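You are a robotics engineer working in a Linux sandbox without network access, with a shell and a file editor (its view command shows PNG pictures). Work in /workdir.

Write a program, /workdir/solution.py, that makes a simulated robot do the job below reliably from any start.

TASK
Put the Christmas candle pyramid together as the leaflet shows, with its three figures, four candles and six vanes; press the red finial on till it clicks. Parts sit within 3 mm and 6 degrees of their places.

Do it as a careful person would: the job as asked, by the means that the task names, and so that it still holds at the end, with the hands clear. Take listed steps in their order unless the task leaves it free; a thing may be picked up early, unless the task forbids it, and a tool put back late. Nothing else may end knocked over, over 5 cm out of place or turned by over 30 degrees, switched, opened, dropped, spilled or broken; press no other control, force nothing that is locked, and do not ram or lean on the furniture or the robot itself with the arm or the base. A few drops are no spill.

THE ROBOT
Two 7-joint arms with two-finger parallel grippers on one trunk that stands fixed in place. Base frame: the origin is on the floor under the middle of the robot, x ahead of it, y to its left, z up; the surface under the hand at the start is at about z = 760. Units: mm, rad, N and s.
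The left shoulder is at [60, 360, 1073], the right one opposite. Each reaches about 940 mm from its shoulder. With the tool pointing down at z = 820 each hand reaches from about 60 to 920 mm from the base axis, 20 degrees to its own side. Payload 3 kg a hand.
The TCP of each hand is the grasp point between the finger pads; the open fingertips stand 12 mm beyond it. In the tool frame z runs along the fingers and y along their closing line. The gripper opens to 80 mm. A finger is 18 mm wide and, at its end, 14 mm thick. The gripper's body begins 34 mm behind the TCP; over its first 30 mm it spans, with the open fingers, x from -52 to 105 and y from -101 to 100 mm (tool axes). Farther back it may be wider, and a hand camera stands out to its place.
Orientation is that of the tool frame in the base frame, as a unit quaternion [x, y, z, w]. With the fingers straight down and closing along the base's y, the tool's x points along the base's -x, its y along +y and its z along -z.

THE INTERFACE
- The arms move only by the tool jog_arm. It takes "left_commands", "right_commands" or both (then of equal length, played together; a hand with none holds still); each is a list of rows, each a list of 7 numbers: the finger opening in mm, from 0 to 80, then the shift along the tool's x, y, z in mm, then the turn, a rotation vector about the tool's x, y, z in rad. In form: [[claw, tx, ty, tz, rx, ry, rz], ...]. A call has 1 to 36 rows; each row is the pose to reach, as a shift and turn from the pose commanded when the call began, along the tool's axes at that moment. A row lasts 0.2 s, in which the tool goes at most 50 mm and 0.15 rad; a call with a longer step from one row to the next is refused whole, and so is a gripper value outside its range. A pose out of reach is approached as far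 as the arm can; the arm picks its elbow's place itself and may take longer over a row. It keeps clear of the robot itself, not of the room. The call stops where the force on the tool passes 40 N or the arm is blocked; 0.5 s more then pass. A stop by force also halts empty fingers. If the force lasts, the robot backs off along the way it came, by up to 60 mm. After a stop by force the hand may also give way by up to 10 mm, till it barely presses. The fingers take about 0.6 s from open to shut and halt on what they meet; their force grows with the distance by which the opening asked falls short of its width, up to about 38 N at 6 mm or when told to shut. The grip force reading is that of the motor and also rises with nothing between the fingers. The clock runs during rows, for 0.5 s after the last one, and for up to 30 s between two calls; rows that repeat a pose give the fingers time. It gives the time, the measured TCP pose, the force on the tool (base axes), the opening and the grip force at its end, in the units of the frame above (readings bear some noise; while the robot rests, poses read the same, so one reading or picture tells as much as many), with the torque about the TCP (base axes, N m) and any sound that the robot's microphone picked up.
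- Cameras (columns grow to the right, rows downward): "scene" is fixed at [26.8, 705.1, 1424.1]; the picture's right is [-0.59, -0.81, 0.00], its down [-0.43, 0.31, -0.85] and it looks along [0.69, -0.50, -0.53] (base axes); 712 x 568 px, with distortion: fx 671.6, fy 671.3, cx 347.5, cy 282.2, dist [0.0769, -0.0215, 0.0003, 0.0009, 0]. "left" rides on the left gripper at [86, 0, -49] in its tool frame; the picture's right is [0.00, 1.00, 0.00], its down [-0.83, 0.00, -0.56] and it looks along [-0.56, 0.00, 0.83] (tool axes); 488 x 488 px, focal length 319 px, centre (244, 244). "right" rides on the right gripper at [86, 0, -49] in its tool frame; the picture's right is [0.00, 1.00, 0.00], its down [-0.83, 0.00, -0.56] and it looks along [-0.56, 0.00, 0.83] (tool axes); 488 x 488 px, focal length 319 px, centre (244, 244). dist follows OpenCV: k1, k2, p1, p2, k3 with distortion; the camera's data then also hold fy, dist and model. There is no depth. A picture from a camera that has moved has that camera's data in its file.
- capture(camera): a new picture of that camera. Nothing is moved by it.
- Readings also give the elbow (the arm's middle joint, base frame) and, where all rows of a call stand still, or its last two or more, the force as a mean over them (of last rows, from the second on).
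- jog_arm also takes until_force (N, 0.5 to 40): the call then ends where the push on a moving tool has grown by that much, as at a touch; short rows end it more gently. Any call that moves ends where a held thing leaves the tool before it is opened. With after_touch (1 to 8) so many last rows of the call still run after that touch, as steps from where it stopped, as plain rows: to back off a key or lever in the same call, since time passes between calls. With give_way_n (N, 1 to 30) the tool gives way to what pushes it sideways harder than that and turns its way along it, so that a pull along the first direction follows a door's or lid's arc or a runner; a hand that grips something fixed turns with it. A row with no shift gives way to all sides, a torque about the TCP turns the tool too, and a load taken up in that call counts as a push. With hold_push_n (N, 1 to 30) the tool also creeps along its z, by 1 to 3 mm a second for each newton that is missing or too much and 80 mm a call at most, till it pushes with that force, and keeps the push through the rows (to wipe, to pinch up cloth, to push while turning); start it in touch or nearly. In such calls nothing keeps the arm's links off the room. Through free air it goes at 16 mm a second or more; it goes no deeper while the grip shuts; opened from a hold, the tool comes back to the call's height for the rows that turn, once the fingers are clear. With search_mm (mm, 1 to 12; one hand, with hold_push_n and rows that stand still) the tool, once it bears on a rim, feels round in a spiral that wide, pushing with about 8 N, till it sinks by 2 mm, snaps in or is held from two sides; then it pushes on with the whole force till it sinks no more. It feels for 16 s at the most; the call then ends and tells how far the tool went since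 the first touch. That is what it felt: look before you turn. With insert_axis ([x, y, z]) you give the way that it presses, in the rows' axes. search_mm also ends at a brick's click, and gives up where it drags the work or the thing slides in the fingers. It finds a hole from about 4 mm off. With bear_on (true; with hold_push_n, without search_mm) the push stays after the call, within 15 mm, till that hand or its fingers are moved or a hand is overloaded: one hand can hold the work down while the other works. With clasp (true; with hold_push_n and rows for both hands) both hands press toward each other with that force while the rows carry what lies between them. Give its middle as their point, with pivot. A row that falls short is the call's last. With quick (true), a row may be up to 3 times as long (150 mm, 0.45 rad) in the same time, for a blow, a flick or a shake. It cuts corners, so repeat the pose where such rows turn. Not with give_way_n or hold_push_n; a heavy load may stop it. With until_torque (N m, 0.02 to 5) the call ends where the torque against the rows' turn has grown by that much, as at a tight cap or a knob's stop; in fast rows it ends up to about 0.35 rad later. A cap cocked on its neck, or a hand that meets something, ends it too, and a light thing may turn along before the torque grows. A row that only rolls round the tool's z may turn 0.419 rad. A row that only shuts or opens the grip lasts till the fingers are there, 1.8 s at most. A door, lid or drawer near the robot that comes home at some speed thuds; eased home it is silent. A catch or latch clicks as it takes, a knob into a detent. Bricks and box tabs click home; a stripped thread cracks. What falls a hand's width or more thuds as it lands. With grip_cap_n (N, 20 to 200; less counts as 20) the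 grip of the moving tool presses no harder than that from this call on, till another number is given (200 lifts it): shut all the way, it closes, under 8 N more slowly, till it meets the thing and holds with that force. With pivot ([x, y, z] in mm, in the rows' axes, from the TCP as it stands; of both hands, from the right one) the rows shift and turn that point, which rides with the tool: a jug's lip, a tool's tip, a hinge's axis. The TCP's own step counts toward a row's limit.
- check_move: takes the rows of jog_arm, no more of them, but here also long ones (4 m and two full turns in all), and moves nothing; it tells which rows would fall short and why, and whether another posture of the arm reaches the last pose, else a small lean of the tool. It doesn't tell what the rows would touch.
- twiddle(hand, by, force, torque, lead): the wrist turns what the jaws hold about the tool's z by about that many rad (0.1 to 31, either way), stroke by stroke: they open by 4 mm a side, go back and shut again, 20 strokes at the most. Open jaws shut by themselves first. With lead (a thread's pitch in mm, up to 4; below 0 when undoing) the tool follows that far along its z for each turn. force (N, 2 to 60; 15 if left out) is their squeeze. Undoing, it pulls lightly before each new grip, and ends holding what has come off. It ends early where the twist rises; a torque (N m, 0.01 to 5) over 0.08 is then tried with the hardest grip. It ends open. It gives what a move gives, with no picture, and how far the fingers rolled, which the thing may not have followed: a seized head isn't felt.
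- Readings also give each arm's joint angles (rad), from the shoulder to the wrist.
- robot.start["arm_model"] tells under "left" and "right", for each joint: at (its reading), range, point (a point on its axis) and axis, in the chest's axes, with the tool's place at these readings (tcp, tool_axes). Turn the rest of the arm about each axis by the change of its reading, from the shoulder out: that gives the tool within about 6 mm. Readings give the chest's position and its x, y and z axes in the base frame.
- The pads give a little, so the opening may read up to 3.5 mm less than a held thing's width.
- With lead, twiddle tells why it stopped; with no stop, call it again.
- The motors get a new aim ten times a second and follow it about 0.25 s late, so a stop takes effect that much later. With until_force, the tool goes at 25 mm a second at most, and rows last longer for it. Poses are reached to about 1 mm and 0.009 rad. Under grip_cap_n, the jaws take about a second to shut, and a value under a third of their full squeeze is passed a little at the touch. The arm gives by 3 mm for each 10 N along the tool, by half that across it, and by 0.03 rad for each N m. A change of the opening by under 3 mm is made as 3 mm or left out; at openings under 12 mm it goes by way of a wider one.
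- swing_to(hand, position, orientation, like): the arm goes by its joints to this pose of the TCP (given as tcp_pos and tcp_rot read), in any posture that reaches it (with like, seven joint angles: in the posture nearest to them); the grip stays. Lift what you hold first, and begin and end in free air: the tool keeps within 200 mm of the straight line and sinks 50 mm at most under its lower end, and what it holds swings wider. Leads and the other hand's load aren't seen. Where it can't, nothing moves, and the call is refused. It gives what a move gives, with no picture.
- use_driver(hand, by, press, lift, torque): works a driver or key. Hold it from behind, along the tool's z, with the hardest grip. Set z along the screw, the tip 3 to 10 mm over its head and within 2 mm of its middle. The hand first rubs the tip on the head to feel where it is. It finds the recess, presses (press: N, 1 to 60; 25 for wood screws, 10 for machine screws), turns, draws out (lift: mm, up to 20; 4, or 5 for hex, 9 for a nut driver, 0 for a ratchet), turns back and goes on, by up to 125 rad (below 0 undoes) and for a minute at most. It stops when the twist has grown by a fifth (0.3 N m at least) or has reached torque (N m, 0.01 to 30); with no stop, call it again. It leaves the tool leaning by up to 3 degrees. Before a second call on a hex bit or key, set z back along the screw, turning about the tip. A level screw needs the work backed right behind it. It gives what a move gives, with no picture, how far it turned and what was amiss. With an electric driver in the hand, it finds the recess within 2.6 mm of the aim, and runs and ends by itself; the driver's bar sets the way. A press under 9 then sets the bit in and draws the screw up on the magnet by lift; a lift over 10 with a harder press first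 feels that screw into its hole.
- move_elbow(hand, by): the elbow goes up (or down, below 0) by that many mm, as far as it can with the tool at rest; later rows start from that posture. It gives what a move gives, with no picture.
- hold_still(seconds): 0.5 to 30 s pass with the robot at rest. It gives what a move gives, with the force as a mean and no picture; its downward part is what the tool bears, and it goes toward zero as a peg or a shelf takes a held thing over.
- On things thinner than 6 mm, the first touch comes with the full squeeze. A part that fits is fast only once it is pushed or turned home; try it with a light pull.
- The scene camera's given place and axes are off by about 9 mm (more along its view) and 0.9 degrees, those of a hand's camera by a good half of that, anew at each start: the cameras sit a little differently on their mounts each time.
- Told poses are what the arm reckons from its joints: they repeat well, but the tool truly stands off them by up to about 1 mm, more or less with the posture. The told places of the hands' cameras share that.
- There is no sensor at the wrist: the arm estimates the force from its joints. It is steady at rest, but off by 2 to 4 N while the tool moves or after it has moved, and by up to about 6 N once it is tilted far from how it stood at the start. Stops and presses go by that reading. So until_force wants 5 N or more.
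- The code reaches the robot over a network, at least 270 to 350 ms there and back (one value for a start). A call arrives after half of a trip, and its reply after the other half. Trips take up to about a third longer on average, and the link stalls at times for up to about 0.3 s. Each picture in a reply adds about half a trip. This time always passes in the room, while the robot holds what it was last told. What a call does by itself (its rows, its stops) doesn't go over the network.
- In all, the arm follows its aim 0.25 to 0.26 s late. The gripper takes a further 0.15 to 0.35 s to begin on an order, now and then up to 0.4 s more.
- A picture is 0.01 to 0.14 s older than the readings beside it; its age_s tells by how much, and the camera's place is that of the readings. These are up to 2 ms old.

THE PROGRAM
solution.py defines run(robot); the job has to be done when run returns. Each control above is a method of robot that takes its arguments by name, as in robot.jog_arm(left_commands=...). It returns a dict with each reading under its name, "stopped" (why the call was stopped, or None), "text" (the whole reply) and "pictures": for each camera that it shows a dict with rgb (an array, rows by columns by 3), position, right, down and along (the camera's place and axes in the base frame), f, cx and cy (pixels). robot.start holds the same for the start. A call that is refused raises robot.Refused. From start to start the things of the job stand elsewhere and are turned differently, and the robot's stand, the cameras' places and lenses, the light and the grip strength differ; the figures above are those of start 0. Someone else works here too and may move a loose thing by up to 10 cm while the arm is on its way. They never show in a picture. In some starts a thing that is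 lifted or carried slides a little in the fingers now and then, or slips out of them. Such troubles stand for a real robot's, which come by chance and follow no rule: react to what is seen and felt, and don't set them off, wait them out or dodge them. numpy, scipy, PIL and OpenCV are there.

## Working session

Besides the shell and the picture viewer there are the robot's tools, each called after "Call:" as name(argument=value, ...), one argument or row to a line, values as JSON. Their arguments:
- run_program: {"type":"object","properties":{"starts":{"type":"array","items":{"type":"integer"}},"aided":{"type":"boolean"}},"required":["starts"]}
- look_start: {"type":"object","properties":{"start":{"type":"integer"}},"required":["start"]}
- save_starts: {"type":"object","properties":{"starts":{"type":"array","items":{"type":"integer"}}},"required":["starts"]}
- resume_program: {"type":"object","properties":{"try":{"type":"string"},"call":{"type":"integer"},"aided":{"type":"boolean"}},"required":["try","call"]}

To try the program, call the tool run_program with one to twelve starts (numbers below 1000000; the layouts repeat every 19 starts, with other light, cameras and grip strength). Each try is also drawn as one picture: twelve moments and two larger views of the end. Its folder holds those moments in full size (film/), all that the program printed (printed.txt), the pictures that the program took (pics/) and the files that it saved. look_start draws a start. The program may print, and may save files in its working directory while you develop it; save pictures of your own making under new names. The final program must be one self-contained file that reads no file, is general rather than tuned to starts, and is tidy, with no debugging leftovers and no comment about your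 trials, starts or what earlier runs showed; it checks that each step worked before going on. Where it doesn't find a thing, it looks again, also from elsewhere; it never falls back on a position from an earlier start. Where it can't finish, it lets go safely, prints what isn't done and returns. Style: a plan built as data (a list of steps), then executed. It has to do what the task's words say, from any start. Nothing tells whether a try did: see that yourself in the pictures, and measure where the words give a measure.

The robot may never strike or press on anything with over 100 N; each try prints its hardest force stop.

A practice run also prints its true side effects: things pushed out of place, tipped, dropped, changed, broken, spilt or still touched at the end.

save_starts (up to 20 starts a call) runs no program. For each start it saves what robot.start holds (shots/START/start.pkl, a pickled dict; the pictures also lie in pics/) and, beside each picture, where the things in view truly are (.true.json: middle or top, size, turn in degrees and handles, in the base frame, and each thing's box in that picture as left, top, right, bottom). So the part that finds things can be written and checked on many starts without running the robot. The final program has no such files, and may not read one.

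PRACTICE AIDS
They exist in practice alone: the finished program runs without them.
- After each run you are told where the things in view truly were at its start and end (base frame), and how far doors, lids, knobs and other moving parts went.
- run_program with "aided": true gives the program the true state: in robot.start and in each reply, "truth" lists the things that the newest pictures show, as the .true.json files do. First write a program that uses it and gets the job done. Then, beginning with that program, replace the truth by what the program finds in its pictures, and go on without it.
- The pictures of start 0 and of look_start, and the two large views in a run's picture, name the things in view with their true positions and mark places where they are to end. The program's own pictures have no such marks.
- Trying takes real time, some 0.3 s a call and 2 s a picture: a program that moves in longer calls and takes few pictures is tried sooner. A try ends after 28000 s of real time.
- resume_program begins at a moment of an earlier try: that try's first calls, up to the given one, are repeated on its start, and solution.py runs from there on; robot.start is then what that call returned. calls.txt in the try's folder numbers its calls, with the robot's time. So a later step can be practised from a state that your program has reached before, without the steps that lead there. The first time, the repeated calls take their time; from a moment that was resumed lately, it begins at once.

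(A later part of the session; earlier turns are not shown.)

```bash
cd /workdir && cat src/e_arm.py src/f_room.py
```

```text
# ---------------------------------------------------------------- an arm: its joints, its hand and its camera

SHOULDER = np.array([60.0, -360.0, 1073.0])
LOWEST = np.array([-2.862, -1.728, -2.862, 0.105, -2.862, -0.576, -3.648])
HIGHEST = np.array([2.862, 1.728, 2.862, 3.037, 2.862, 3.124, 2.077])
STRETCHED = 719.0
DOWN = turn('y', 180)
CAMERA = shift(86, 0, -49) @ turn('y', -34.17) @ turn('z', 90)


def mirror(side):
    """The left arm is reckoned as the mirror image of the right one."""
    return np.array([1, -1 if side == 'left' else 1, 1, 1.0])


def links(side, joints):
    """The tool's pose at these joint angles, and balls round the arm (their centres and radii)."""
    q, flip = np.degrees(joints), mirror(side)
    elbow = shift(*SHOULDER) @ turn('z', q[0]) @ turn('y', q[1]) @ turn('z', q[2]) @ shift(82.5, 0, 316)
    wrist = elbow @ turn('y', q[3]) @ shift(-82.5, 0, 384) @ turn('z', q[4])
    flange = wrist @ turn('y', q[5]) @ shift(-88)
    balls = [(elbow, (0, -35, 0), 75), (elbow, (0, 35, 0), 75), (wrist, (0, 0, -290), 65), (wrist, (0, 0, -200), 70),
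             (wrist, (0, -55, -110), 55), (wrist, (0, 55, -110), 55), (wrist, (0, -65, 0), 62), (wrist, (0, 65, 0), 62),
             (wrist, (0, 0, 0), 62), (flange, (30, 0, 0), 55), (flange, (0, 0, -15), 55), (flange, (0, 0, 35), 50)]
    centres = np.array([apply(pose, point) for pose, point, _ in balls]) * flip[:3]
    return (flange @ shift(0, 0, 207) @ turn('z', q[6])) * np.outer(flip, flip), centres, np.array([b[2] for b in balls])


def within_reach(side, tools):
    """A first, rough check of many tool poses at once."""
    return np.linalg.norm(tools[:, :3, 3] - 207 * tools[:, :3, 2] - SHOULDER * mirror(side)[:3], axis=1) < STRETCHED + 88


def postures(side, tools, near=None, samples=72):
    """For each tool pose the easiest joint angles, or those nearest to the given ones, and their cost (inf if none)."""
    tools = np.reshape(tools, (-1, 1, 4, 4)) * np.outer(mirror(side), mirror(side))
    rolls = np.linspace(LOWEST[6], HIGHEST[6], samples) if near is None else near[6] + np.linspace(-0.9, 0.9, 121)
    q7, branch = np.tile(rolls, 2), np.repeat([1.0, -1.0], len(rolls))

    def mix(angle, a, b):
        return np.cos(angle)[..., None] * a + np.sin(angle)[..., None] * b

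    def dot(a, b):
        return (a * b).sum(-1)

    x7, y7, z6, tcp = (tools[..., :3, k] for k in range(4))
    x6, y6 = mix(q7, x7, -y7), mix(q7, y7, x7)
    wrist = tcp - 207 * z6 + 88 * x6 - SHOULDER
    span, upper, lower = np.linalg.norm(wrist, axis=-1), np.hypot(82.5, 316), np.hypot(82.5, 384)
    with np.errstate(invalid='ignore', divide='ignore'):
        q4 = (np.arccos((span ** 2 - upper ** 2 - lower ** 2) / (2 * upper * lower))
              + np.arctan2(82.5, 316) + np.arctan2(82.5, 384))
        across, onward = -82.5 + 82.5 * np.cos(q4) - 316 * np.sin(q4), 384 + 82.5 * np.sin(q4) + 316 * np.cos(q4)
        a, b = dot(wrist, z6), -dot(wrist, x6)
        q6 = np.arctan2(b, a) + branch * np.arccos(onward / np.hypot(a, b))
        z4 = mix(q6, z6, -x6)
        x4 = (wrist - onward[..., None] * z4) / across[..., None]
        y4, x3, z3 = np.cross(z4, x4), mix(q4, x4, z4), mix(q4, z4, -x4)
        q1, q2 = np.arctan2(z3[..., 1], z3[..., 0]), np.arccos(np.clip(z3[..., 2], -1, 1))
        q3, back = np.arctan2(y4[..., 2], -x3[..., 2]), np.abs(q1) > np.pi / 2
        joints = np.stack([q1 - back * np.pi * np.sign(q1), np.where(back, -q2, q2), q3 - back * np.pi * np.sign(q3), q4,
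                           np.arctan2(-dot(y6, x4), dot(y6, y4)), q6, q7 + 0 * q6], -1)
        spare = np.minimum(joints - LOWEST, HIGHEST - joints)
        elbow = SHOULDER + 316 * z3 + 82.5 * x3
        cost = ((0.12 / spare).sum(-1) + 12 / (STRETCHED - span) + 0.25 * joints[..., 2] ** 2
                + np.maximum(1150 - elbow[..., 2], 0) / 150 + np.maximum(elbow[..., 1] + 260, 0) / 80)
        cost = np.where((spare > 0.1).all(-1) & (span < STRETCHED - 5), cost, np.inf)
    rank = cost if near is None else np.where(np.isfinite(cost), 30 * ((joints - near) ** 2).sum(-1) + cost, np.inf)
    rows, best = np.arange(len(cost)), rank.argmin(1)
    return joints[rows, best], cost[rows, best]


def finger():
    """A finger whose pad's face lies at y = 0; only the edges of its tip are matched with pictures."""
    tip = np.vstack([rectangle(17.7, 34.2, 3.9)[:14] + (0, -5.1), [(-8.85, -5.1), (8.85, -5.1)]])
    pad = prism(tip, -14.1, 0).at(turn('x', 90))
    shank = [(x, y, z) for x in (-10.5, 10.5) for y, z in ((5, -5), (15, -5), (10, -22), (26, -22), (10, -35), (26, -35))]
    return Shape([], pad.solids + [shank]), prism(tip, -9.2, 0).at(turn('x', 90))


FINGER, PAD = finger()
PALM = Shape([], loft([at_height(rectangle(*size, 9), z)
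                       for size, z in (((62, 196), -100), ((47, 204), -72), ((40, 202), -34))]).solids)
FITTINGS = Shape([], (box(-52, -20, -15, 15, -82, -43) + box(-30, 30, -88, 88, -160, -100)
                      + box(-13, 13, -13, 13, -13, 13).at(shift(91, 0, -65) @ turn('y', -34))
                      + lathe([(45, -170), (45, -100)], 16)).solids
                 + [[(x, y, z + dz) for x, z in ((20, -94), (88, -68)) for dz in (-5, 5) for y in (-5, 5)]])
KNUCKLES = np.array([(x, y, z) for x, z in ((-20, -34), (20, -34), (-31, -100), (31, -100)) for y in (-100, -35, 35, 100)]
                    + [(-52, 0, -43), (-52, 0, -82), (109, 0, -68), (95, 0, -47), (-45, 0, -170), (45, 0, -170)], float)


def finger_poses(opening):
    return [turn('z', angle) @ shift(0, opening / 2) for angle in (0, 180)]


@functools.lru_cache(maxsize=None)
def hand_shape(opening):
    return FINGER.copies(finger_poses(opening)) + PALM + FITTINGS


@functools.lru_cache(maxsize=None)
def hand_points(opening, coarse=False):
    """Points over the hand, and the distance that each has to keep from things."""
    fingers = np.vstack([apply(pose, FINGER.skin(8 if coarse else 3.5)) for pose in finger_poses(opening)])
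    palm = np.vstack([shape.skin(16 if coarse else 8) for shape in (PALM, FITTINGS)])
    return np.vstack([fingers, palm]), np.r_[np.where(fingers[:, 2] > -6, 0.6, 1.5), np.full(len(palm), 2.8)]


class Trouble(Exception):
    """A step did not go as it should."""


class Lost(Trouble):
    """A thing is not where it was thought to be."""

    def __init__(self, thing):
        super().__init__(f'the {thing.kind.name} is not where it was')
        self.thing = thing


class Arm:
    """One arm. What it holds has it as its parent.

    told is the tool's pose as the arm reckons it, and aim what it was last asked for in that reckoning. The true
    pose differs by a lasting bias and by the error that pictures have shown since the last swing."""

    def __init__(self, robot, side):
        self.robot, self.side = robot, side
        self.mount, self.bias, self.cast = Guess(CAMERA), Guess(np.eye(4)), np.zeros(3)
        self.opening, self.held = 80.0, None
        self.note(robot.start, np.eye(4))
        self.aim, self.lag, self.offsets = self.told, np.eye(4), []

    @property
    def pose(self):
        return chained(self.chain)

    @property
    def error(self):
        return self.chain[0].pose @ inv(self.told)

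    def reckoned(self, pose):
        return self.lag @ inv(self.error) @ pose @ inv(self.bias.pose)

    def note(self, reply, error):
        def read(name):
            return np.array(reply[f'{self.side}_{name}'], float)

        self.told = pose_of(Rotation.from_quat(read('tcp_rot')).as_matrix(), read('tcp_pos'))
        self.chain, self.reply = [Guess(error @ self.told), self.bias], reply
        self.joints, self.force, self.width = read('joint angles'), read('force'), float(read('grip_width'))

    def call(self, control, **arguments):
        try:
            return getattr(self.robot, control)(**arguments)
        except self.robot.Refused as refusal:
            raise Trouble(f'{control} was refused: {refusal}') from refusal

    def jog(self, aims, **options):
        """Runs through the aims, one a row; tells whether it was stopped on the way."""
        for first in range(0, len(aims), 36):
            part = aims[first:first + 36]
            rows = [[float(self.opening)] + to_vector(inv(self.aim) @ aim).tolist() for aim in part]
            self.note(self.call('jog_arm', **{f'{self.side}_commands': rows}, **options), self.error)
            self.aim = part[-1]
            if self.reply['stopped'] or distance(self.aim, self.told) > 12:
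                self.aim = self.told
                self.check_load()
                return True
        return False

    def check_load(self):
        if self.held and 'left the tool' in str(self.reply['stopped']):
            raise Lost(self.held)

    def go(self, *legs, opening=None, **options):
        """Sets the opening, then goes straight along legs, each a pose and the mm a row; tells whether it was stopped."""
        aims = [self.aim] * (1 if opening in (None, self.opening) else 2)
        self.opening = self.opening if opening is None else opening
        for pose, step in legs:
            start = aims[-1]
            whole = to_vector(inv(start) @ self.reckoned(pose))
            count = int(max(np.linalg.norm(whole[:3]) / step, np.linalg.norm(whole[3:]) / min(0.12, step / 100))) + 1
            aims += [start @ from_vector(whole * k / count) for k in range(1, count + 1)]
        return self.jog(aims[1:], **options)

    def line(self, *legs, **options):
        """Goes along a way on which it should meet nothing."""
        if self.go(*legs, **options):
            raise Trouble(f'the {self.side} hand was stopped: {self.reply["stopped"]}')

    def swing(self, joints, pose):
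        tool, self.lag = pose @ inv(self.bias.pose), np.eye(4)
        self.note(self.call('swing_to', hand=self.side, position=tool[:3, 3].tolist(), like=joints.tolist(),
                            orientation=Rotation.from_matrix(tool[:3, :3]).as_quat().tolist()), np.eye(4))
        self.aim = tool if distance(tool, self.told) < 5 else self.told
        self.check_load()
        if self.aim is not tool or self.reply['stopped']:
            raise Trouble(f'the {self.side} arm did not arrive: {self.reply["stopped"]}')

    def picture(self):
        """Takes a picture, which also tells the tool's pose more finely than the readings do."""
        data, error = self.call('capture', camera=self.side)['pictures'][self.side], self.error
        axes = Rotation.from_matrix(np.c_[data['right'], data['down'], data['along']]).as_matrix()
        camera = pose_of(axes, data['position'])
        self.offsets.append((inv(self.told @ CAMERA) @ camera)[2, 3])
        self.told = camera @ inv(CAMERA @ shift(0, 0, np.mean(self.offsets[:8])))
        self.chain[0].pose = error @ self.told
        return Picture(data, self.chain + [self.mount], cast=self.cast)


# ---------------------------------------------------------------- getting about without touching anything

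MARGIN = 22.0
TABLE_TOP = box(530, 1500, -900, 900, TABLE - 60, TABLE)
BEYOND = box(1040, 1500, -900, 900, TABLE, TABLE + 320)
UNSEEN = box(530, 1500, -900, 900, TABLE, TABLE + 100) + box(810, 1500, -900, 900, TABLE, TABLE + 230)
VIEW_GRID = np.array(list(itertools.product(range(0, 360, 15), (10, 22, 34, 46, 58, 72), (135, 160, 190, 230, 280, 350, 450),
                                            (0, -35, 35, -75, 75, -125, 125, 180))), float)
VIEWS = np.array([turn('z', azimuth) @ turn('y', -elevation) @ shift(span) @ turn('y', -90) @ turn('z', roll - 90)
                  for azimuth, elevation, span, roll in VIEW_GRID])


@functools.lru_cache(maxsize=None)
def ball(radius):
    rings = [at_height(circle(radius * np.cos(angle), 10), radius * np.sin(angle)) for angle in np.linspace(-1.3, 1.3, 6)]
    return Shape([], [np.vstack(rings)])


def arm_bodies(side, joints, tool, opening):
    """An arm as shapes and their poses."""
    _, centres, radii = links(side, joints)
    return [(hand_shape(round(opening)), tool)] + [(ball(radius), shift(*centre)) for centre, radius in zip(centres, radii)]


class Space:
    """Bodies to keep clear of, each a shape and its pose."""

    def __init__(self, bodies):
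        self.bodies = [(shape._prepare(), pose) for shape, pose in bodies]
        poses = np.array([pose for _, pose in self.bodies])
        middles = np.einsum('bij,bj->bi', poses[:, :3], [np.r_[shape.middle, 1] for shape, _ in self.bodies])
        halves = np.einsum('bij,bj->bi', np.abs(poses[:, :3, :3]), [shape.high - shape.middle for shape, _ in self.bodies])
        self.low, self.high, self.backs = middles - halves, middles + halves, np.linalg.inv(poses)

    def gap(self, points, keep=0.0, reach=MARGIN + 8):
        """The least room between the bodies and balls of radius keep round the points, up to the reach."""
        bound = reach + np.max(keep)
        near = ((self.low < points.max(0) + bound) & (self.high > points.min(0) - bound)).all(1)
        return min([reach] + [(self.bodies[k][0].gap(apply(self.backs[k], points), bound) - keep).min()
                              for k in np.flatnonzero(near)])

    def screen(self, tools, opening, margin):
        """A first, rough check of many tool poses at once: which may keep the margin?"""
        probes = np.vstack([KNUCKLES] + [(0, side * (opening / 2 + 8), 10) for side in (-1, 1) if opening])
        points = (tools[:, :3] @ np.c_[probes, np.ones(len(probes))].T).transpose(1, 0, 2)
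        lows, highs, passed = points.min(2).T - margin, points.max(2).T + margin, np.ones(len(tools), bool)
        for (shape, _), back, low, high in zip(self.bodies, self.backs, self.low, self.high):
            near = passed & ((low < highs) & (high > lows)).all(1)
            gaps = shape.gap(apply(back, points[:, near].reshape(3, -1).T), margin)
            passed[near] = gaps.reshape(-1, len(probes)).min(1) >= margin
        return passed

    def hand_gap(self, tool, opening, coarse=False, reach=MARGIN + 8):
        points, keep = hand_points(round(opening), coarse)
        return self.gap(apply(tool, points), keep, reach)

    def arm_gap(self, side, joints):
        return self.gap(*links(side, joints)[1:])

    def lets_pass(self, side, joints, opening, load=None, margin=MARGIN):
        """Is the arm in free air, with the points of its load in the tool's frame?"""
        tool, centres, radii = links(side, joints)
        return (self.gap(centres, radii, margin) > margin / 2 and self.hand_gap(tool, opening, True, margin) >= margin
                and (load is None or self.gap(apply(tool, load), 0.0, margin) >= margin))

    def hides(self, eye, points):
        hidden = np.zeros(len(points), bool)
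        for (shape, _), back in zip(self.bodies, self.backs):
            hidden |= shape.hides(apply(back, eye), apply(back, points), 0.0)
        return hidden


def way_out(space, side, tool, joints, opening, load=None, least=0.0):
    """The end of a straight way from a tight place into free air, as the tool's pose and the joint angles."""
    back = unit((SHOULDER * mirror(side)[:3] - tool[:3, 3]) * (1, 1, 0))
    headings = [-tool[:3, 2], UP, unit(UP + back), back, unit(UP - tool[:3, 2])]
    for heading in headings if load is None else [UP] + headings[2:] + headings[:1]:
        gone = 0.0
        while gone < 200:
            pose = shift(*gone * heading) @ tool
            gap = min(space.hand_gap(pose, opening), MARGIN + 8 if load is None else space.gap(apply(pose, load)))
            if gap < 0 < gone:
                break
            if gap > MARGIN + 4 and gone >= least:
                (after,), (cost,) = postures(side, pose, joints)
                if cost == np.inf or np.abs(after - joints).max() > 0.8:
                    break
                if space.lets_pass(side, after, opening, load):
                    return pose, after
            gone += np.clip(gap, 4, 12)
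    return None


def route(space, side, start, goal, opening, load, margin):
    """Joint angles to swing through, in free air all the way; None if there are none."""

    def clear(a, b):
        ends = [links(side, q)[0][:3, 3] for q in (a, b)]
        count = int(np.abs(b - a) @ (30, 30, 20, 20, 10, 12, 5)) + 2
        for share in sorted(np.linspace(0, 1, count + 1)[1:-1], key=lambda share: (share * 7.3) % 1):
            joints = a + share * (b - a)
            tcp = links(side, joints)[0][:3, 3]
            if (tcp[2] < min(ends[0][2], ends[1][2]) - 40 or np.linalg.norm(tcp - np.dot((1 - share, share), ends)) > 180
                    or not space.lets_pass(side, joints, opening, load, margin)):
                return False
        return True

    nodes = [start, goal]
    for joints in (start, goal, (start + goal) / 2):
        moves = [shift(-back, 0, up) for back, up in ((0, 70), (70, 0), (70, 110), (160, 40), (150, 190))]
        found, costs = postures(side, np.array(moves) @ links(side, joints)[0], joints)
        nodes += list(found[costs < np.inf])
    nodes += list(postures(side, [shift(x, y * mirror(side)[1], z) @ DOWN for x, y, z in (
        (560, -380, 1100), (560, -100, 1120), (420, -250, 1050))])[0])
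    nodes = nodes[:2] + [joints for joints in nodes[2:] if space.lets_pass(side, joints, opening, load)]
    queue, reached = [(0.0, 0.0, (0,))], set()
    while queue:
        _, spent, path = heapq.heappop(queue)
        if path[-1] in reached or len(path) > 1 and not clear(nodes[path[-2]], nodes[path[-1]]):
            continue
        if path[-1] == 1:
            return [nodes[k] for k in path[1:]]
        reached.add(path[-1])
        for k in set(range(len(nodes))) - reached:
            cost = spent + 1 + np.linalg.norm(nodes[k] - nodes[path[-1]])
            heapq.heappush(queue, (cost + (k != 1) + np.linalg.norm(nodes[k] - goal), cost, path + (k,)))
    return None


class Bench:
    """The two arms and the things that they know of."""

    def __init__(self, robot):
        self.arms = [Arm(robot, 'left'), Arm(robot, 'right')]
        self.things, self.fixed = [], [TABLE_TOP, BEYOND, UNSEEN]

    def other(self, arm):
        return self.arms[arm is self.arms[0]]

    def all_of(self, kind):
        return [thing for thing in self.things if thing.kind is kind]

    def bodies(self, but=()):
        """What stands on the table, as shapes and their poses."""
        return [(shape, np.eye(4)) for shape in self.fixed] + [
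            (thing.shape, thing.pose) for thing in self.things if thing.parent not in self.arms and thing not in but]

    def space(self, arm, but=()):
        """All that is in an arm's way, the other arm and its load included."""
        other = self.other(arm)
        load = [(other.held.shape, other.held.pose)] if other.held and other.held not in but else []
        return Space(self.bodies(but) + load + arm_bodies(other.side, other.joints, other.pose, other.width))

    def load(self, arm):
        return arm.held and apply(inv(arm.pose) @ arm.held.pose, arm.held.shape.skin(6))

    def clear_off(self, arm):
        """Brings a hand that is close to something into free air."""
        space, load = self.space(arm), self.load(arm)
        if not space.lets_pass(arm.side, arm.joints, arm.width, load, MARGIN - 6):
            way = way_out(space, arm.side, arm.pose, arm.joints, arm.width, load)
            arm.line((way[0] if way else shift(*-15 * arm.pose[:3, 2] + 25 * UP) @ arm.pose, 5), until_force=14)

    def park(self, arm):
        tool = shift(500, -440 * mirror(arm.side)[1], 1080) @ DOWN
        if distance(tool, arm.pose) > 20:
            self.travel(arm, tool, postures(arm.side, tool)[0][0], insist=False)

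    def travel(self, arm, tool, joints, insist=True):
        """Swings to a pose in free air; if it insists, the other arm makes room where that is needed."""
        self.clear_off(arm)
        space, load = self.space(arm), self.load(arm)
        path = space.lets_pass(arm.side, joints, arm.width, load, MARGIN - 4) and route(
            space, arm.side, arm.joints, joints, arm.width, load, MARGIN - 6)
        if path:
            for via in path[:-1]:
                arm.swing(via, links(arm.side, via)[0])
            arm.swing(joints, tool)
        elif insist:
            self.park(self.other(arm))
            self.travel(arm, tool, joints, insist=False)
        else:
            raise Trouble(f'the {arm.side} arm has no free way')

    def look(self, arm):
        """Takes a picture and notes what is in it."""
        picture, other = arm.picture(), self.other(arm)
        picture.hands = [(FINGER, each.chain + [Guess(pose)]) for each in self.arms for pose in finger_poses(each.width)]
        picture.hands += [(PALM, arm.chain), (PALM, other.chain), (FITTINGS, other.chain)] + [
            (shape, [Guess(pose)]) for shape, pose in arm_bodies(other.side, other.joints, other.pose, other.width)[1:]
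            if picture.inside(picture.project(pose[:3, 3]), -150)]
        picture.covers = [(thing.shape, thing.chain) for thing in self.things]
        return picture

    def watch(self, arm, points, span, earlier=(), keep_off=(), but=(), elevation=45.0):
        """Brings a camera to where it sees the points well, from about so far and from another side than earlier cameras.

        It stays clear of the bodies in keep_off as well; the things in but don't count as being in its sight's way."""
        points = np.reshape(points, (-1, 3))
        target = points.mean(0)
        cameras = np.r_[[arm.pose @ arm.mount.pose], shift(*target) @ VIEWS]
        rays = cameras[:, :3, 3] - target
        spans, rays = np.linalg.norm(rays, axis=1), unit(rays)
        dislike = (3 * np.abs(np.log(spans / span)) + np.abs(np.degrees(np.arcsin(rays[:, 2])) - elevation) / 40
                   + np.maximum(0, 0.93 + (rays * cameras[:, :3, 2]).sum(1)) * 40
                   + sum(2.5 * (rays @ unit(camera[:3, 3] - target)) ** 4 for camera in earlier))
        space, sight = Space(self.space(arm).bodies + list(keep_off)), Space(
            self.space(arm, but).bodies[len(self.fixed):] + list(keep_off[:1]))
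        tools = cameras @ inv(arm.mount.pose)
        order = np.flatnonzero(within_reach(arm.side, tools) & space.screen(tools, arm.width, MARGIN + 3))
        order = order[np.argsort(dislike[order])[:2000]]
        joints, effort = postures(arm.side, tools[order], samples=36)
        joints[order == 0], effort[order == 0] = arm.joints, 0.0
        costs = dislike[order] + 0.5 * effort + 0.12 * np.linalg.norm(joints - arm.joints, axis=1)
        found = []
        for k in np.argsort(costs)[:400]:
            if costs[k] == np.inf or len(found) > 3 and costs[k] > min(found)[0]:
                break
            if space.lets_pass(arm.side, joints[k], arm.width, self.load(arm)):
                camera, tool = cameras[order[k]], tools[order[k]]
                seen = apply(inv(camera), points)
                hidden = (sight.hides(camera[:3, 3], points) | (np.abs(seen[:, :2]).max(1) > 0.72 * seen[:, 2])
                          | hand_shape(round(arm.width)).hides(CAMERA[:3, 3], apply(inv(tool), points), 2))
                found.append((costs[k] + 5 * hidden.mean(), k))
        for _, k in sorted(found)[:5]:
            if order[k] == 0:
                return
            if route(self.space(arm), arm.side, arm.joints, joints[k], arm.width, self.load(arm), MARGIN - 6):
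                return self.travel(arm, tools[order[k]], joints[k], insist=False)
        raise Trouble(f'the {arm.side} camera finds no place to look from')

    def look_round(self, arm, points, span, count, but=(), elevation=50.0):
        pictures = []
        for _ in range(count):
            self.watch(arm, points, span, [picture.pose for picture in pictures], but=but, elevation=elevation)
            pictures.append(self.look(arm))
        return pictures
```

```bash
cd /workdir && cat src/g_survey.py src/h_plan.py
```

```text
# ---------------------------------------------------------------- calibrating the cameras and surveying the table

NEAR, FAR = 535, 1030
LEFT_KIT = [(MAT, 1), (PIN_RACK, 1), (TURNTABLE, 1), (CANDLE, 4), (PILLAR, 2), (SPINDLE, 1), (SPRUCE, 2), (BEAR, 1)]
LEFT_SPOTS = [(620, 100, 0), (650, 260, 0), (650, 420, 0), (760, 460, 0), (850, 400, 90), (850, 380, 90), (850, 250, 40)]
RIGHT_SPOTS = [(620, -100, 0), (650, -260, 0), (650, -420, 0), (760, -470, 0), (880, -400, 0), (880, -230, 0),
               (760, -300, 0), (760, -200, 0)]
WHOLE_HALF = [(x, y, TABLE) for x, y in ((630, -60), (630, -280), (630, -500), (850, -500), (850, -300), (850, -120))]
RIGHT_KIT = [(MAT, 1), (VANE_RACK, 1), (HUB, 1), (BEAM, 1), (VANE, 6), (FINIAL, 1)]


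def own_pads(pictures):
    return [(picture, PAD, chain) for picture in pictures for shape, chain in picture.hands
            if shape is FINGER and chain[0] is picture.chain[0]]


def calibrate_on_pads(arm, pictures):
    """Finds the camera's place on the hand, and its colour cast, from the open fingers in its pictures."""
    offsets = np.mgrid[-15:15.1:0.8, -15:15.1:0.8, -27:27.1:1.5].reshape(3, -1).T.astype(np.float32)
    arm.mount.pose, scores = CAMERA, 0
    for picture, shape, chain in own_pads(pictures):
        points, _, normals = visible_edges(picture, shape, chain, 60)
        slopes = np.dstack(np.gradient(np.log(cv2.GaussianBlur(picture.rgb.mean(2), (0, 0), 1.0) + 30))[::-1])
        seen = apply(inv(picture.pose) @ chained(chain), points).astype(np.float32)
        found = [picture.sample(picture.pixels(seen - part[:, None]), slopes) for part in np.array_split(offsets, 4)]
        scores = scores + np.minimum(np.abs((np.vstack(found) * normals).sum(-1)), 0.1).mean(1)
    arm.mount.pose = CAMERA @ shift(*offsets[scores.argmax()])
    shanks = [apply(pose, (x, 7, z)) for pose in finger_poses(arm.width) for x in (-5, -2, 2, 5) for z in (-10, -12)]
    colours = np.vstack([picture.sample(picture.project(apply(chained(picture.chain[:-1]), shanks))[None])[0]
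                         for picture in pictures])
    arm.cast[:2] = np.median(log_colours(colours), axis=0)[:2] - (-0.065, 0.075)


def calibrate_on_base(arm, base, pictures, slack):
    """Refines the camera's place and axes so that all its views of the base agree; gives the share that matches."""
    for count in range(1, len(pictures) + 1):
        arm.mount.trust((1.5, 0.7))
        arm.bias.trust((1.5, 0.01))
        base.play.trust(slack)
        for picture in pictures:
            picture.chain[0].trust((0.4, 0.03))
        shares, _ = fit([(picture, base.shape, base.chain) for picture in pictures[:count]] + own_pads(pictures[:2]),
                        (10, 8, 6, 4, 3, 2, 1.5))
    for guess in [arm.mount, arm.bias, base.play] + [picture.chain[0] for picture in pictures]:
        guess.trust(None)
    spots = apply(base.pose, ring_of(24, 35, 0, 18) + ring_of(24, 60, 0, 18))
    wood = np.median([log_colours(picture.sample(picture.project(spots)[None])) for picture in pictures], axis=(0, 1, 2))
    arm.cast += (wood - (0.415, -0.22, 4.38) - arm.cast) * (0.5, 0.5, 0.8)
    return shares[:len(pictures)].min()


def square_round(middle, half):
    return np.add(middle, at_height(rectangle(2 * half, 2 * half), 0))


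def take_in(bench, pictures, things):
    """Adds things to the bench, and to what the pictures show."""
    bench.things += things
    for picture in pictures:
        picture.covers = picture.covers + [(thing.shape, thing.chain) for thing in things]


def find_base(bench):
    """Finds the base and calibrates both cameras on it; gives the pictures that this took."""
    left, right = bench.arms
    pictures = []
    for arm in (right, left):
        first = bench.look(arm)
        bench.park(arm)
        calibrate_on_pads(arm, [first, bench.look(arm)])
    for y in (50, 300, -150):
        pictures += bench.look_round(left, square_round((780, y, TABLE), 100), 450, 1)
        for base in candidates(BASE, pictures, [], (NEAR, -600), (FAR, 600))[:1]:
            if base.score > 0.3:
                views = bench.look_round(left, square_round(base.middle, 80), 280, 4)
                if calibrate_on_base(left, base, views, (10, 10, 0.05, 0.01, 0.01, 5)) > 0.4:
                    bench.park(left)
                    more = bench.look_round(right, square_round(base.middle, 80), 280, 4)
                    if calibrate_on_base(right, base, more, (0.5, 0.5, 0.05, 0.01, 0.01, 0.1)) < 0.4:
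                        raise Trouble('the right camera could not be calibrated')
                    base.put(None, base.pose, slack=(0.2, 0.2, 0.02, 0.01, 0.01, 0.05))
                    take_in(bench, pictures + views + more, [base])
                    return pictures + views + more
    raise Trouble('the base was not found')


def look_closer(bench, point, half=40, span=200, count=2):
    """Pictures of a place, by the arm that is nearer to it if that one can get there."""
    arms = sorted(bench.arms, key=lambda arm: (bool(arm.held), np.linalg.norm(point - SHOULDER * mirror(arm.side)[:3])))
    for arm in arms:
        with contextlib.suppress(Trouble):
            return bench.look_round(arm, square_round(point, half), span, count)
    return []


def sweep(bench, pictures, arm, spots):
    """Looks at each of the spots, from where it has not been seen yet."""
    for spot in spots:
        with contextlib.suppress(Trouble):
            earlier = [picture.pose for picture in pictures if picture.shows(spot, 450)]
            bench.watch(arm, square_round(spot, 80), 300, earlier[-4:], elevation=55 - (spot[2] - TABLE) / 4)
            pictures.append(bench.look(arm))
    bench.park(arm)


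def seek(bench, pictures, kind, count, low, high, heights=None):
    """Adds so many things of a kind between two corners to the bench.

    It looks closer at what is doubtful, and all over the table again for what is missing."""
    found, inspected, sweeps = [], [np.zeros(3)], 0
    while len(found) < count:
        things = candidates(kind, pictures, bench.things, low, high, count - len(found), heights)
        bar = max([SURE] + [thing.score + 0.05 for thing in things[count - len(found):]])
        fresh = [thing for thing in things if np.linalg.norm(inspected - thing.middle, axis=1).min() > 30]
        sure = [thing for thing in things[:count - len(found)] if thing.score > (bar if thing in fresh else LIKELY)]
        doubtful = [thing for thing in fresh if thing.score > DOUBTFUL][:2]
        take_in(bench, pictures, sure)
        found += sure
        if sure:
            continue
        if doubtful and len(inspected) < 5 * (sweeps + 1):
            for thing in doubtful:
                pictures += look_closer(bench, thing.middle, thing.shape.radius, max(200, 2 * thing.shape.radius))
                inspected.append(thing.middle)
        elif sweeps < 2:
            low, high, sweeps = np.minimum(low, (NEAR, -650)), np.maximum(high, (FAR, 750)), sweeps + 1
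            for arm in bench.arms:
                sweep(bench, pictures, arm, np.array(WHOLE_HALF) * mirror(arm.side)[:3])
        else:
            raise Trouble(f'a {kind.name} was not found')
    return found


def survey(bench):
    """Finds all the parts and what holds them."""
    pictures = find_base(bench)
    y = bench.all_of(BASE)[0].middle[1]
    for arm, spots in zip(bench.arms[::-1], (RIGHT_SPOTS, LEFT_SPOTS)):
        sweep(bench, pictures, arm, np.add(spots, (0, y, TABLE)))
    for kit, low, high in (([(LEAFLET, 1)], (850, y - 300), (1200, y + 300)), (RIGHT_KIT, (NEAR, y - 600), (FAR, y + 150)),
                           (LEFT_KIT, (NEAR, y - 100), (FAR, y + 600))):
        for kind, count in kit:
            seek(bench, pictures, kind, count, low, high)
    bench.fixed.remove(UNSEEN)


# ---------------------------------------------------------------- choosing arms and grips

HAND_OVER = 4.0
HOVER = 3.5
MEETING_SPOTS = list(itertools.product((590, 640), (-180, -60, 60, 180, 300), (880, 990)))


def openings(grip):
    return [min(80.0, max(13.0, grip.width + spare)) for spare in (16, 10, 6)]


def crowding(gap):
    return 2.5 / (gap + 0.8) if gap > 0 else np.inf


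class Hold:
    """An arm's grip on a thing at some pose, and how the hand gets there and away.

    The open hand passes the gate. With the thing it passes the pose straight above, and the outlet."""

    def __init__(self, arm, thing, grip, pose, tool, joints):
        self.arm, self.thing, self.grip, self.pose, self.tool, self.joints = arm, thing, grip, pose, tool, joints
        self.opening = self.gate = self.above = self.outlet = None

    def find_opening(self, space):
        """Finds how wide the fingers may open here; gives the cost."""
        if space.hand_gap(self.tool, openings(self.grip)[-1], True, 1) < 0 or space.arm_gap(self.arm.side, self.joints) < 3:
            return np.inf
        space = Space(space.bodies + [(self.thing.shape, self.pose)])
        cost, self.opening = min((crowding(space.hand_gap(self.tool, opening, reach=10)) + 0.35 * k, opening)
                                 for k, opening in enumerate(openings(self.grip)))
        return cost

    def find_gate(self, space):
        """Finds the way for the open hand, if there is one."""
        space = Space(space.bodies + [(self.thing.shape, self.pose)])
        self.gate = way_out(space, self.arm.side, self.tool, self.joints, self.opening, least=40)
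        return self.gate

    def find_outlet(self, space, rise=None):
        """Finds the way for the hand with the thing in it, which first rises so far or else till it is free."""
        load = apply(inv(self.grip.settled), self.thing.shape.skin(4))
        if space.gap(apply(self.tool, load), reach=0) < space.gap(apply(self.pose, self.thing.shape.skin(4)), reach=0) - 6:
            return None
        for height in np.arange(3, 60, 3) if rise is None else np.linspace(0, rise, 6)[1:]:
            self.above = shift(0, 0, height) @ self.tool
            if space.hand_gap(self.above, self.grip.width, reach=3) < 0:
                return None
            if rise is None and space.gap(apply(self.above, load), reach=5) > 2:
                break
        self.outlet = way_out(space, self.arm.side, self.above, self.joints, self.grip.width, load)
        return self.outlet

    def bodies(self):
        """The room that the arm needs for all this."""
        stations = [(self.tool, self.joints), self.gate] + [self.outlet] * bool(self.outlet)
        return [body for tool, joints in stations for body in arm_bodies(self.arm.side, joints, tool, self.opening)]


class Holds:
    """An arm's grips on a thing at any of some poses. A cost is only a lower bound until that hold is checked."""

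    def __init__(self, bodies, arm, thing, poses, grips, rise=None, penalties=0.0, spins=None):
        self.space, self.arm, self.thing, self.grips, self.rise, self.checked = Space(bodies), arm, thing, grips, rise, {}
        finer = (0, 2.5, 5, 7.5) if thing.kind.round and len(grips) == 1 else (0,)
        spins = spins or [spin @ turn('z', angle) for spin in thing.kind.spins for angle in finer]
        self.poses = np.array([pose @ spin for pose in poses for spin in spins])
        self.tools = self.poses @ np.array([grip.pose for grip in grips])[:, None]
        tools = self.tools.reshape(-1, 4, 4)
        likely = (within_reach(arm.side, tools) & self.space.screen(tools, 0, 2)).reshape(len(grips), -1)
        self.joints, self.costs = np.zeros((*likely.shape, 7)), np.full(likely.shape, np.inf)
        self.joints[likely], self.costs[likely] = postures(arm.side, self.tools[likely], samples=48)
        self.costs = (0.5 * self.costs + np.array([[grip.cost / 2] for grip in grips])
                      + np.repeat(np.broadcast_to(penalties, len(poses)), len(spins)))

    def best(self, g):
        """The best hold with a grip, or None if checking has changed the costs."""
        k = self.costs[g].argmin()
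        hold = self.checked.get((g, k))
        if hold is None:
            hold = self.checked[g, k] = Hold(self.arm, self.thing, self.grips[g], self.poses[k], self.tools[g, k],
                                             self.joints[g, k])
            self.costs[g, k] += hold.find_opening(self.space)
            return None
        if not hold.outlet and not (hold.find_gate(self.space) and hold.find_outlet(self.space, self.rise)):
            self.costs[g, k] = np.inf
            return None
        return hold


class InHand:
    """A hold that an arm already has."""

    def __init__(self, arm, thing, grip):
        self.arm, self.thing, self.grips, self.costs = arm, thing, [grip], np.zeros((1, 1))

    def best(self, _):
        return self


@functools.lru_cache(maxsize=None)
def offerings(side):
    """Tool poses over the table at which an arm can easily offer a thing, with their joint angles and costs."""
    tools = np.array([shift(*spot) @ turn('z', azimuth) @ turn('y', slope) @ turn('z', roll) for spot in MEETING_SPOTS
                      for azimuth in range(0, 360, 20) for slope in range(70, 171, 20) for roll in range(0, 360, 30)])
    tools = tools[(tools[:, 2, :3] @ KNUCKLES.T).min(1) + tools[:, 2, 3] > TABLE + 70]
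    joints, costs = postures(side, tools, samples=24)
    costs = 0.5 * costs + (tools[:, 2, 3] - 880) / 300 + (640 - tools[:, 0, 3]) / 200
    best = np.argsort(costs)[:6000:3]
    return tools[best], joints[best], costs[best]


class Meetings:
    """The ways to pass a thing from one of some grips to any grip of the other hand; costs are as with Holds."""

    def __init__(self, bodies, source, taker):
        self.bodies, self.source, self.taker, self.thing = bodies, source, taker, source.thing
        self.costs = np.full((len(source.grips), len(self.thing.kind.grips)), HAND_OVER)
        self.screened, self.checked = {}, {}

    def best(self, a, b):
        """The giver's hold and the taker's, or None if checking has changed the costs."""
        if (a, b) in self.checked:
            return self.checked[a, b]
        kind, given = self.thing.kind, self.source.grips[a]
        spins = np.array(kind.spins[::3 if kind.round else 1])
        if a not in self.screened:
            tools = inv(given.pose) @ spins @ np.array([grip.pose for grip in kind.grips])[:, None]
            probes = np.array([np.vstack([KNUCKLES] + [(x, y, z) for x in (-8, 8) for z in (10, -5, -25) for y in
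                                                       np.multiply((-1, 1), grip.width / 2 + 8)]) for grip in kind.grips])
            points = np.einsum('gsij,gpj->gspi', tools[..., :3, :3], probes) + tools[..., None, :3, 3]
            gaps = hand_shape(round(given.width + 4)).gap(points.reshape(-1, 3), 12).reshape(points.shape[:3]).min(2)
            self.screened[a] = np.where(gaps > 2, np.minimum(gaps, 12) - tools[..., 2, 2], -np.inf)
            self.costs[a, gaps.max(1) <= 2] = np.inf
            return None
        cost, self.checked[a, b] = min(
            (self.meet(given, kind.grips[b], spins[k]) for k in np.argsort(-self.screened[a][b])[:2]
             if self.screened[a][b, k] > 0), key=lambda found: found[0])
        self.costs[a, b] += cost
        return None

    def meet(self, given, taken, spin):
        """The cost of passing between two grips, and the two holds."""
        giver, relative = self.source.arm, inv(given.pose) @ spin @ taken.pose
        if Space([(hand_shape(round(given.width)), np.eye(4))]).hand_gap(relative, openings(taken)[-1], reach=5) < 0.5:
            return np.inf, None
        tools, joints, costs = offerings(giver.side)
        others, efforts = postures(self.taker.side, tools @ relative, samples=24)
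        space, load, tries = Space(self.bodies), apply(inv(given.pose), self.thing.shape.skin(6)), 0
        for k in np.argsort(costs + 0.5 * efforts)[:150]:
            if efforts[k] == np.inf or tries == 3:
                break
            if (space.lets_pass(giver.side, joints[k], given.width, load)
                    and space.lets_pass(self.taker.side, others[k], taken.width)):
                pose, tries = tools[k] @ inv(given.pose), tries + 1
                give = Hold(giver, self.thing, given, pose, tools[k], joints[k])
                take = Hold(self.taker, self.thing, taken, pose @ spin, tools[k] @ relative, others[k])
                spaces = [Space(self.bodies + arm_bodies(hold.arm.side, hold.joints, hold.tool, hold.grip.width))
                          for hold in (take, give)]
                cost = give.find_opening(spaces[0]) + take.find_opening(spaces[1])
                if cost < np.inf and give.find_gate(spaces[0]) and take.find_gate(spaces[1]):
                    return cost / 2 + max(0.0, costs[k] + 0.5 * efforts[k] - 2) / 2, (give, take)
        return np.inf, None


def buried(bench, thing):
    """Does another loose part lie over the thing?"""
    others = [(other.shape, other.pose) for other in bench.things if other is not thing and other.kind.grips]
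    points = apply(thing.pose, thing.shape.skin(4))
    gaps = [Space(others).gap(points + height * UP, reach=3) for height in (0, 4, 8, 14, 22, 32)]
    return min(gaps) < min(gaps[0], 0) - 0.5


def search(ways, limit=30.0):
    """The cheapest of some ways, each as sources, meetings (or None) and targets; it checks as little as it can.

    Gives its cost and the holds for picking the thing up, for handing it over (or None) and for putting it in."""

    def cheapest(source, meetings, target):
        first, last = source.costs.min(1), target.costs.min(1)
        if meetings is None:
            return (first + last).min(), (first + last).argmin(), (first + last).argmin()
        totals = first[:, None] + meetings.costs + last
        return totals.min(), *np.unravel_index(totals.argmin(), totals.shape)

    queue = [(0.0, k) for k in range(len(ways))] + [(limit, -1)]
    while queue[0][0] < limit:
        k = heapq.heappop(queue)[1]
        (source, meetings, target), (cost, a, b) = ways[k], cheapest(*ways[k])
        if cost <= queue[0][0]:
            pick = source.best(a)
            put = pick and (isinstance(target, Relay) or target.best(b))
            passing = put and meetings and meetings.best(a, b)
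            if put and (not meetings or passing and target.best(b)):
                return cost, pick, passing, target.best(b)
        heapq.heappush(queue, (cost, k))
    return None


def present_hold(thing):
    return InHand(thing.parent, thing, Grip(inv(thing.pose) @ thing.parent.pose, thing.parent.width + 1))


def choose(bench, things, seats, rise, penalties=0.0):
    """The best way to bring one of the things to one of the seats, straight down from so high."""
    bodies, held = bench.bodies(things if len(things) == 1 else ()), things[0].parent in bench.arms
    sources = [present_hold(things[0])] if held else [
        Holds(bench.bodies([thing]), arm, thing, [thing.pose], thing.kind.grips, None, 6 * buried(bench, thing))
        for thing in things for arm in bench.arms]
    places = {arm: Holds(bodies, arm, things[0], seats, sources[0].grips if arm is things[0].parent else things[0].kind.grips,
                         rise, penalties) for arm in bench.arms}
    return search([(source, None, places[source.arm]) for source in sources]
                  + [(source, Meetings(bodies, source, bench.other(source.arm)), places[bench.other(source.arm)])
                     for source in sources])


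class Relay:
    """The grips of an arm from which the other one can take a thing back and put it in; costs are as with Holds."""

    def __init__(self, bodies, arm, places):
        self.bodies, self.arm, self.places, self.checked = bodies, arm, places, {}
        self.costs = np.array([[grip.cost / 2] for grip in places.grips])

    def best(self, g):
        if g not in self.checked:
            source = InHand(self.arm, self.places.thing, self.places.grips[g])
            self.checked[g] = search([(source, Meetings(self.bodies, source, self.places.arm), self.places)], 14.0)
            self.costs[g] += 0 if self.checked[g] else np.inf
        return self.checked[g]


def choose_relay(bench, thing, seats, rise):
    """A way to give a held thing to the other hand so that this one can take it back with a better grip."""
    source, bodies, other = present_hold(thing), bench.bodies(), bench.other(thing.parent)
    places = Holds(bodies, source.arm, thing, seats, thing.kind.grips, rise)
    return search([(source, Meetings(bodies, source, other), Relay(bodies, other, places))])


SLANTS = np.array([turn('z', azimuth) @ turn('y', 180 + lean) @ turn('x', roll) for azimuth in range(0, 360, 10)
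                   for lean in range(-60, 61, 12) for roll in (-28, -21, -14, -7, 0, 7, 14, 21, 28)])[:, :3, :3]


def rough_grips(thing):
    """Grips for a thing as it lies, which may meet it askew and leave it to the pads to square it up."""
    grips, rotations = [], thing.pose[:3, :3].T @ SLANTS
    for clamp in thing.kind.clamps:
        frames = np.array(thing.kind.spins) @ clamp.frame
        cosines = rotations[:, :, 1] @ frames[:, :3, 1].T
        skews = np.degrees(np.arccos(np.minimum(np.abs(cosines), 1)))
        for k, s in np.argwhere((skews < clamp.skew) & (skews < skews.min(1, keepdims=True) + 1e-6)):
            axis = unit(np.cross(rotations[k, :, 1], frames[s, :3, 1] * cosines[k, s]))
            square = from_vector(np.r_[frames[s, :3, 3], axis * np.radians(skews[k, s])])
            for offset in (0, 3, 5.5):
                tool = pose_of(rotations[k], rotations[k, :, 2] * (-3.5 - offset))
                grips.append(Grip(shift(*frames[s, :3, 3]) @ tool, clamp.width,
                                  clamp.cost + offset / 3 + 3 * (skews[k, s] / clamp.skew) ** 2, square @ tool))
    return grips


def choose_any(bench, things):
    """The best hold for just picking one of the things up."""
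    sources = [Holds(bench.bodies([thing]), arm, thing, [thing.pose], grips, None, 6 * buried(bench, thing), [np.eye(4)])
               for thing in things for grips in [rough_grips(thing)] if grips for arm in bench.arms]
    while sources:
        source = min(sources, key=lambda source: source.costs.min())
        if source.costs.min() > 20:
            break
        hold = source.best(source.costs.argmin())
        if hold:
            return hold
    return None


def choose_crank(bench, host, degrees):
    """The best hold on a thing in the host for turning that by so much, and the holds along the way."""
    riders = [thing for thing in bench.things if thing.parent is host]
    fixed = bench.bodies(riders + [host])
    sources = [Holds(bench.bodies([rider]), arm, rider, [rider.pose], rider.kind.grips) for rider in riders for arm in bench.arms]
    moves = [host.pose @ turn('z', angle) @ inv(host.pose) for angle in np.linspace(0, degrees, int(abs(degrees) / 6) + 2)]
    while True:
        source = min(sources, key=lambda source: source.costs.min())
        if source.costs.min() > 12:
            raise Trouble(f'there is no way to turn the {host.kind.name}')
        g, k = np.unravel_index(source.costs.argmin(), source.costs.shape)
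        arc = [source.best(g)]
        if not arc[0]:
            continue
        source.costs[g, k], (hold,) = np.inf, arc
        for move in moves[1:]:
            (joints,), (cost,) = postures(hold.arm.side, move @ hold.tool, arc[-1].joints)
            if (cost > 6 or np.abs(joints - arc[-1].joints).max() > 0.35
                    or Space(fixed).hand_gap(move @ hold.tool, hold.opening, reach=3) < 1):
                break
            arc.append(Hold(hold.arm, hold.thing, hold.grip, move @ hold.pose, move @ hold.tool, joints))
        else:
            space = Space(fixed + [(thing.shape, moves[-1] @ thing.pose) for thing in riders + [host] if thing is not hold.thing])
            if arc[-1].find_opening(space) < np.inf and arc[-1].find_gate(space):
                return hold, arc


def free_spots(bench, thing):
    """Poses in which a thing could stand on the table or a mat, well clear of all else, the handiest first."""
    mats, middle = bench.all_of(MAT), bench.all_of(BASE)[0].middle
    others = Space([(other.shape, other.pose) for other in bench.things if other is not thing and other.kind is not MAT])
    found = []
    for x, y, yaw in itertools.product((590, 630, 670), range(-420, 421, 60), [0] if thing.kind.round else range(0, 360, 45)):
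        pose = shift(x, middle[1] + y, TABLE) @ turn('z', yaw)
        points = apply(pose, thing.shape.skin(12))
        over = np.min([mat.shape.gap(apply(inv(mat.pose), points * (1, 1, 0) + (0, 0, TABLE + 5))) for mat in mats], axis=0)
        if (over.max() < -4 or over.min() > 8) and points[:, 0].min() > NEAR + 25:
            pose = shift(0, 0, 10 * (over.max() < 0)) @ pose
            room = others.gap(apply(pose, thing.shape.skin(12)), reach=70)
            if room > 25:
                found.append((abs(middle[1] + y) / 300 - room / 40, len(found), pose))
    return [pose for _, _, pose in sorted(found)]


@contextlib.contextmanager
def supposing(thing, parent, pose):
    """Lets a thing be somewhere else while a plan is tried out."""
    before = dict(vars(thing))
    thing.put(parent, pose)
    try:
        yield
    finally:
        vars(thing).update(before)


def choose_detour(bench, thing, seats, rise):
    """A way to stand a held thing down so that it can then be taken to one of the seats."""
    spots = [] if thing.kind.tippy else free_spots(bench, thing)
    for _ in range(10):
        way = spots and choose(bench, [thing], spots[:60], HOVER, np.arange(len(spots[:60])) / 30)
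        if not way:
            spots = spots[60:]
            continue
        with supposing(thing, None, way[3].pose):
            if choose(bench, [thing], seats, rise):
                return way
        spots = [spot for spot in spots if apart(thing.kind, shift(*way[3].pose[:3, 3] - spot[:3, 3]) @ spot, way[3].pose) > 5
                 or distance(spot, way[3].pose) > 130]
    return None
```

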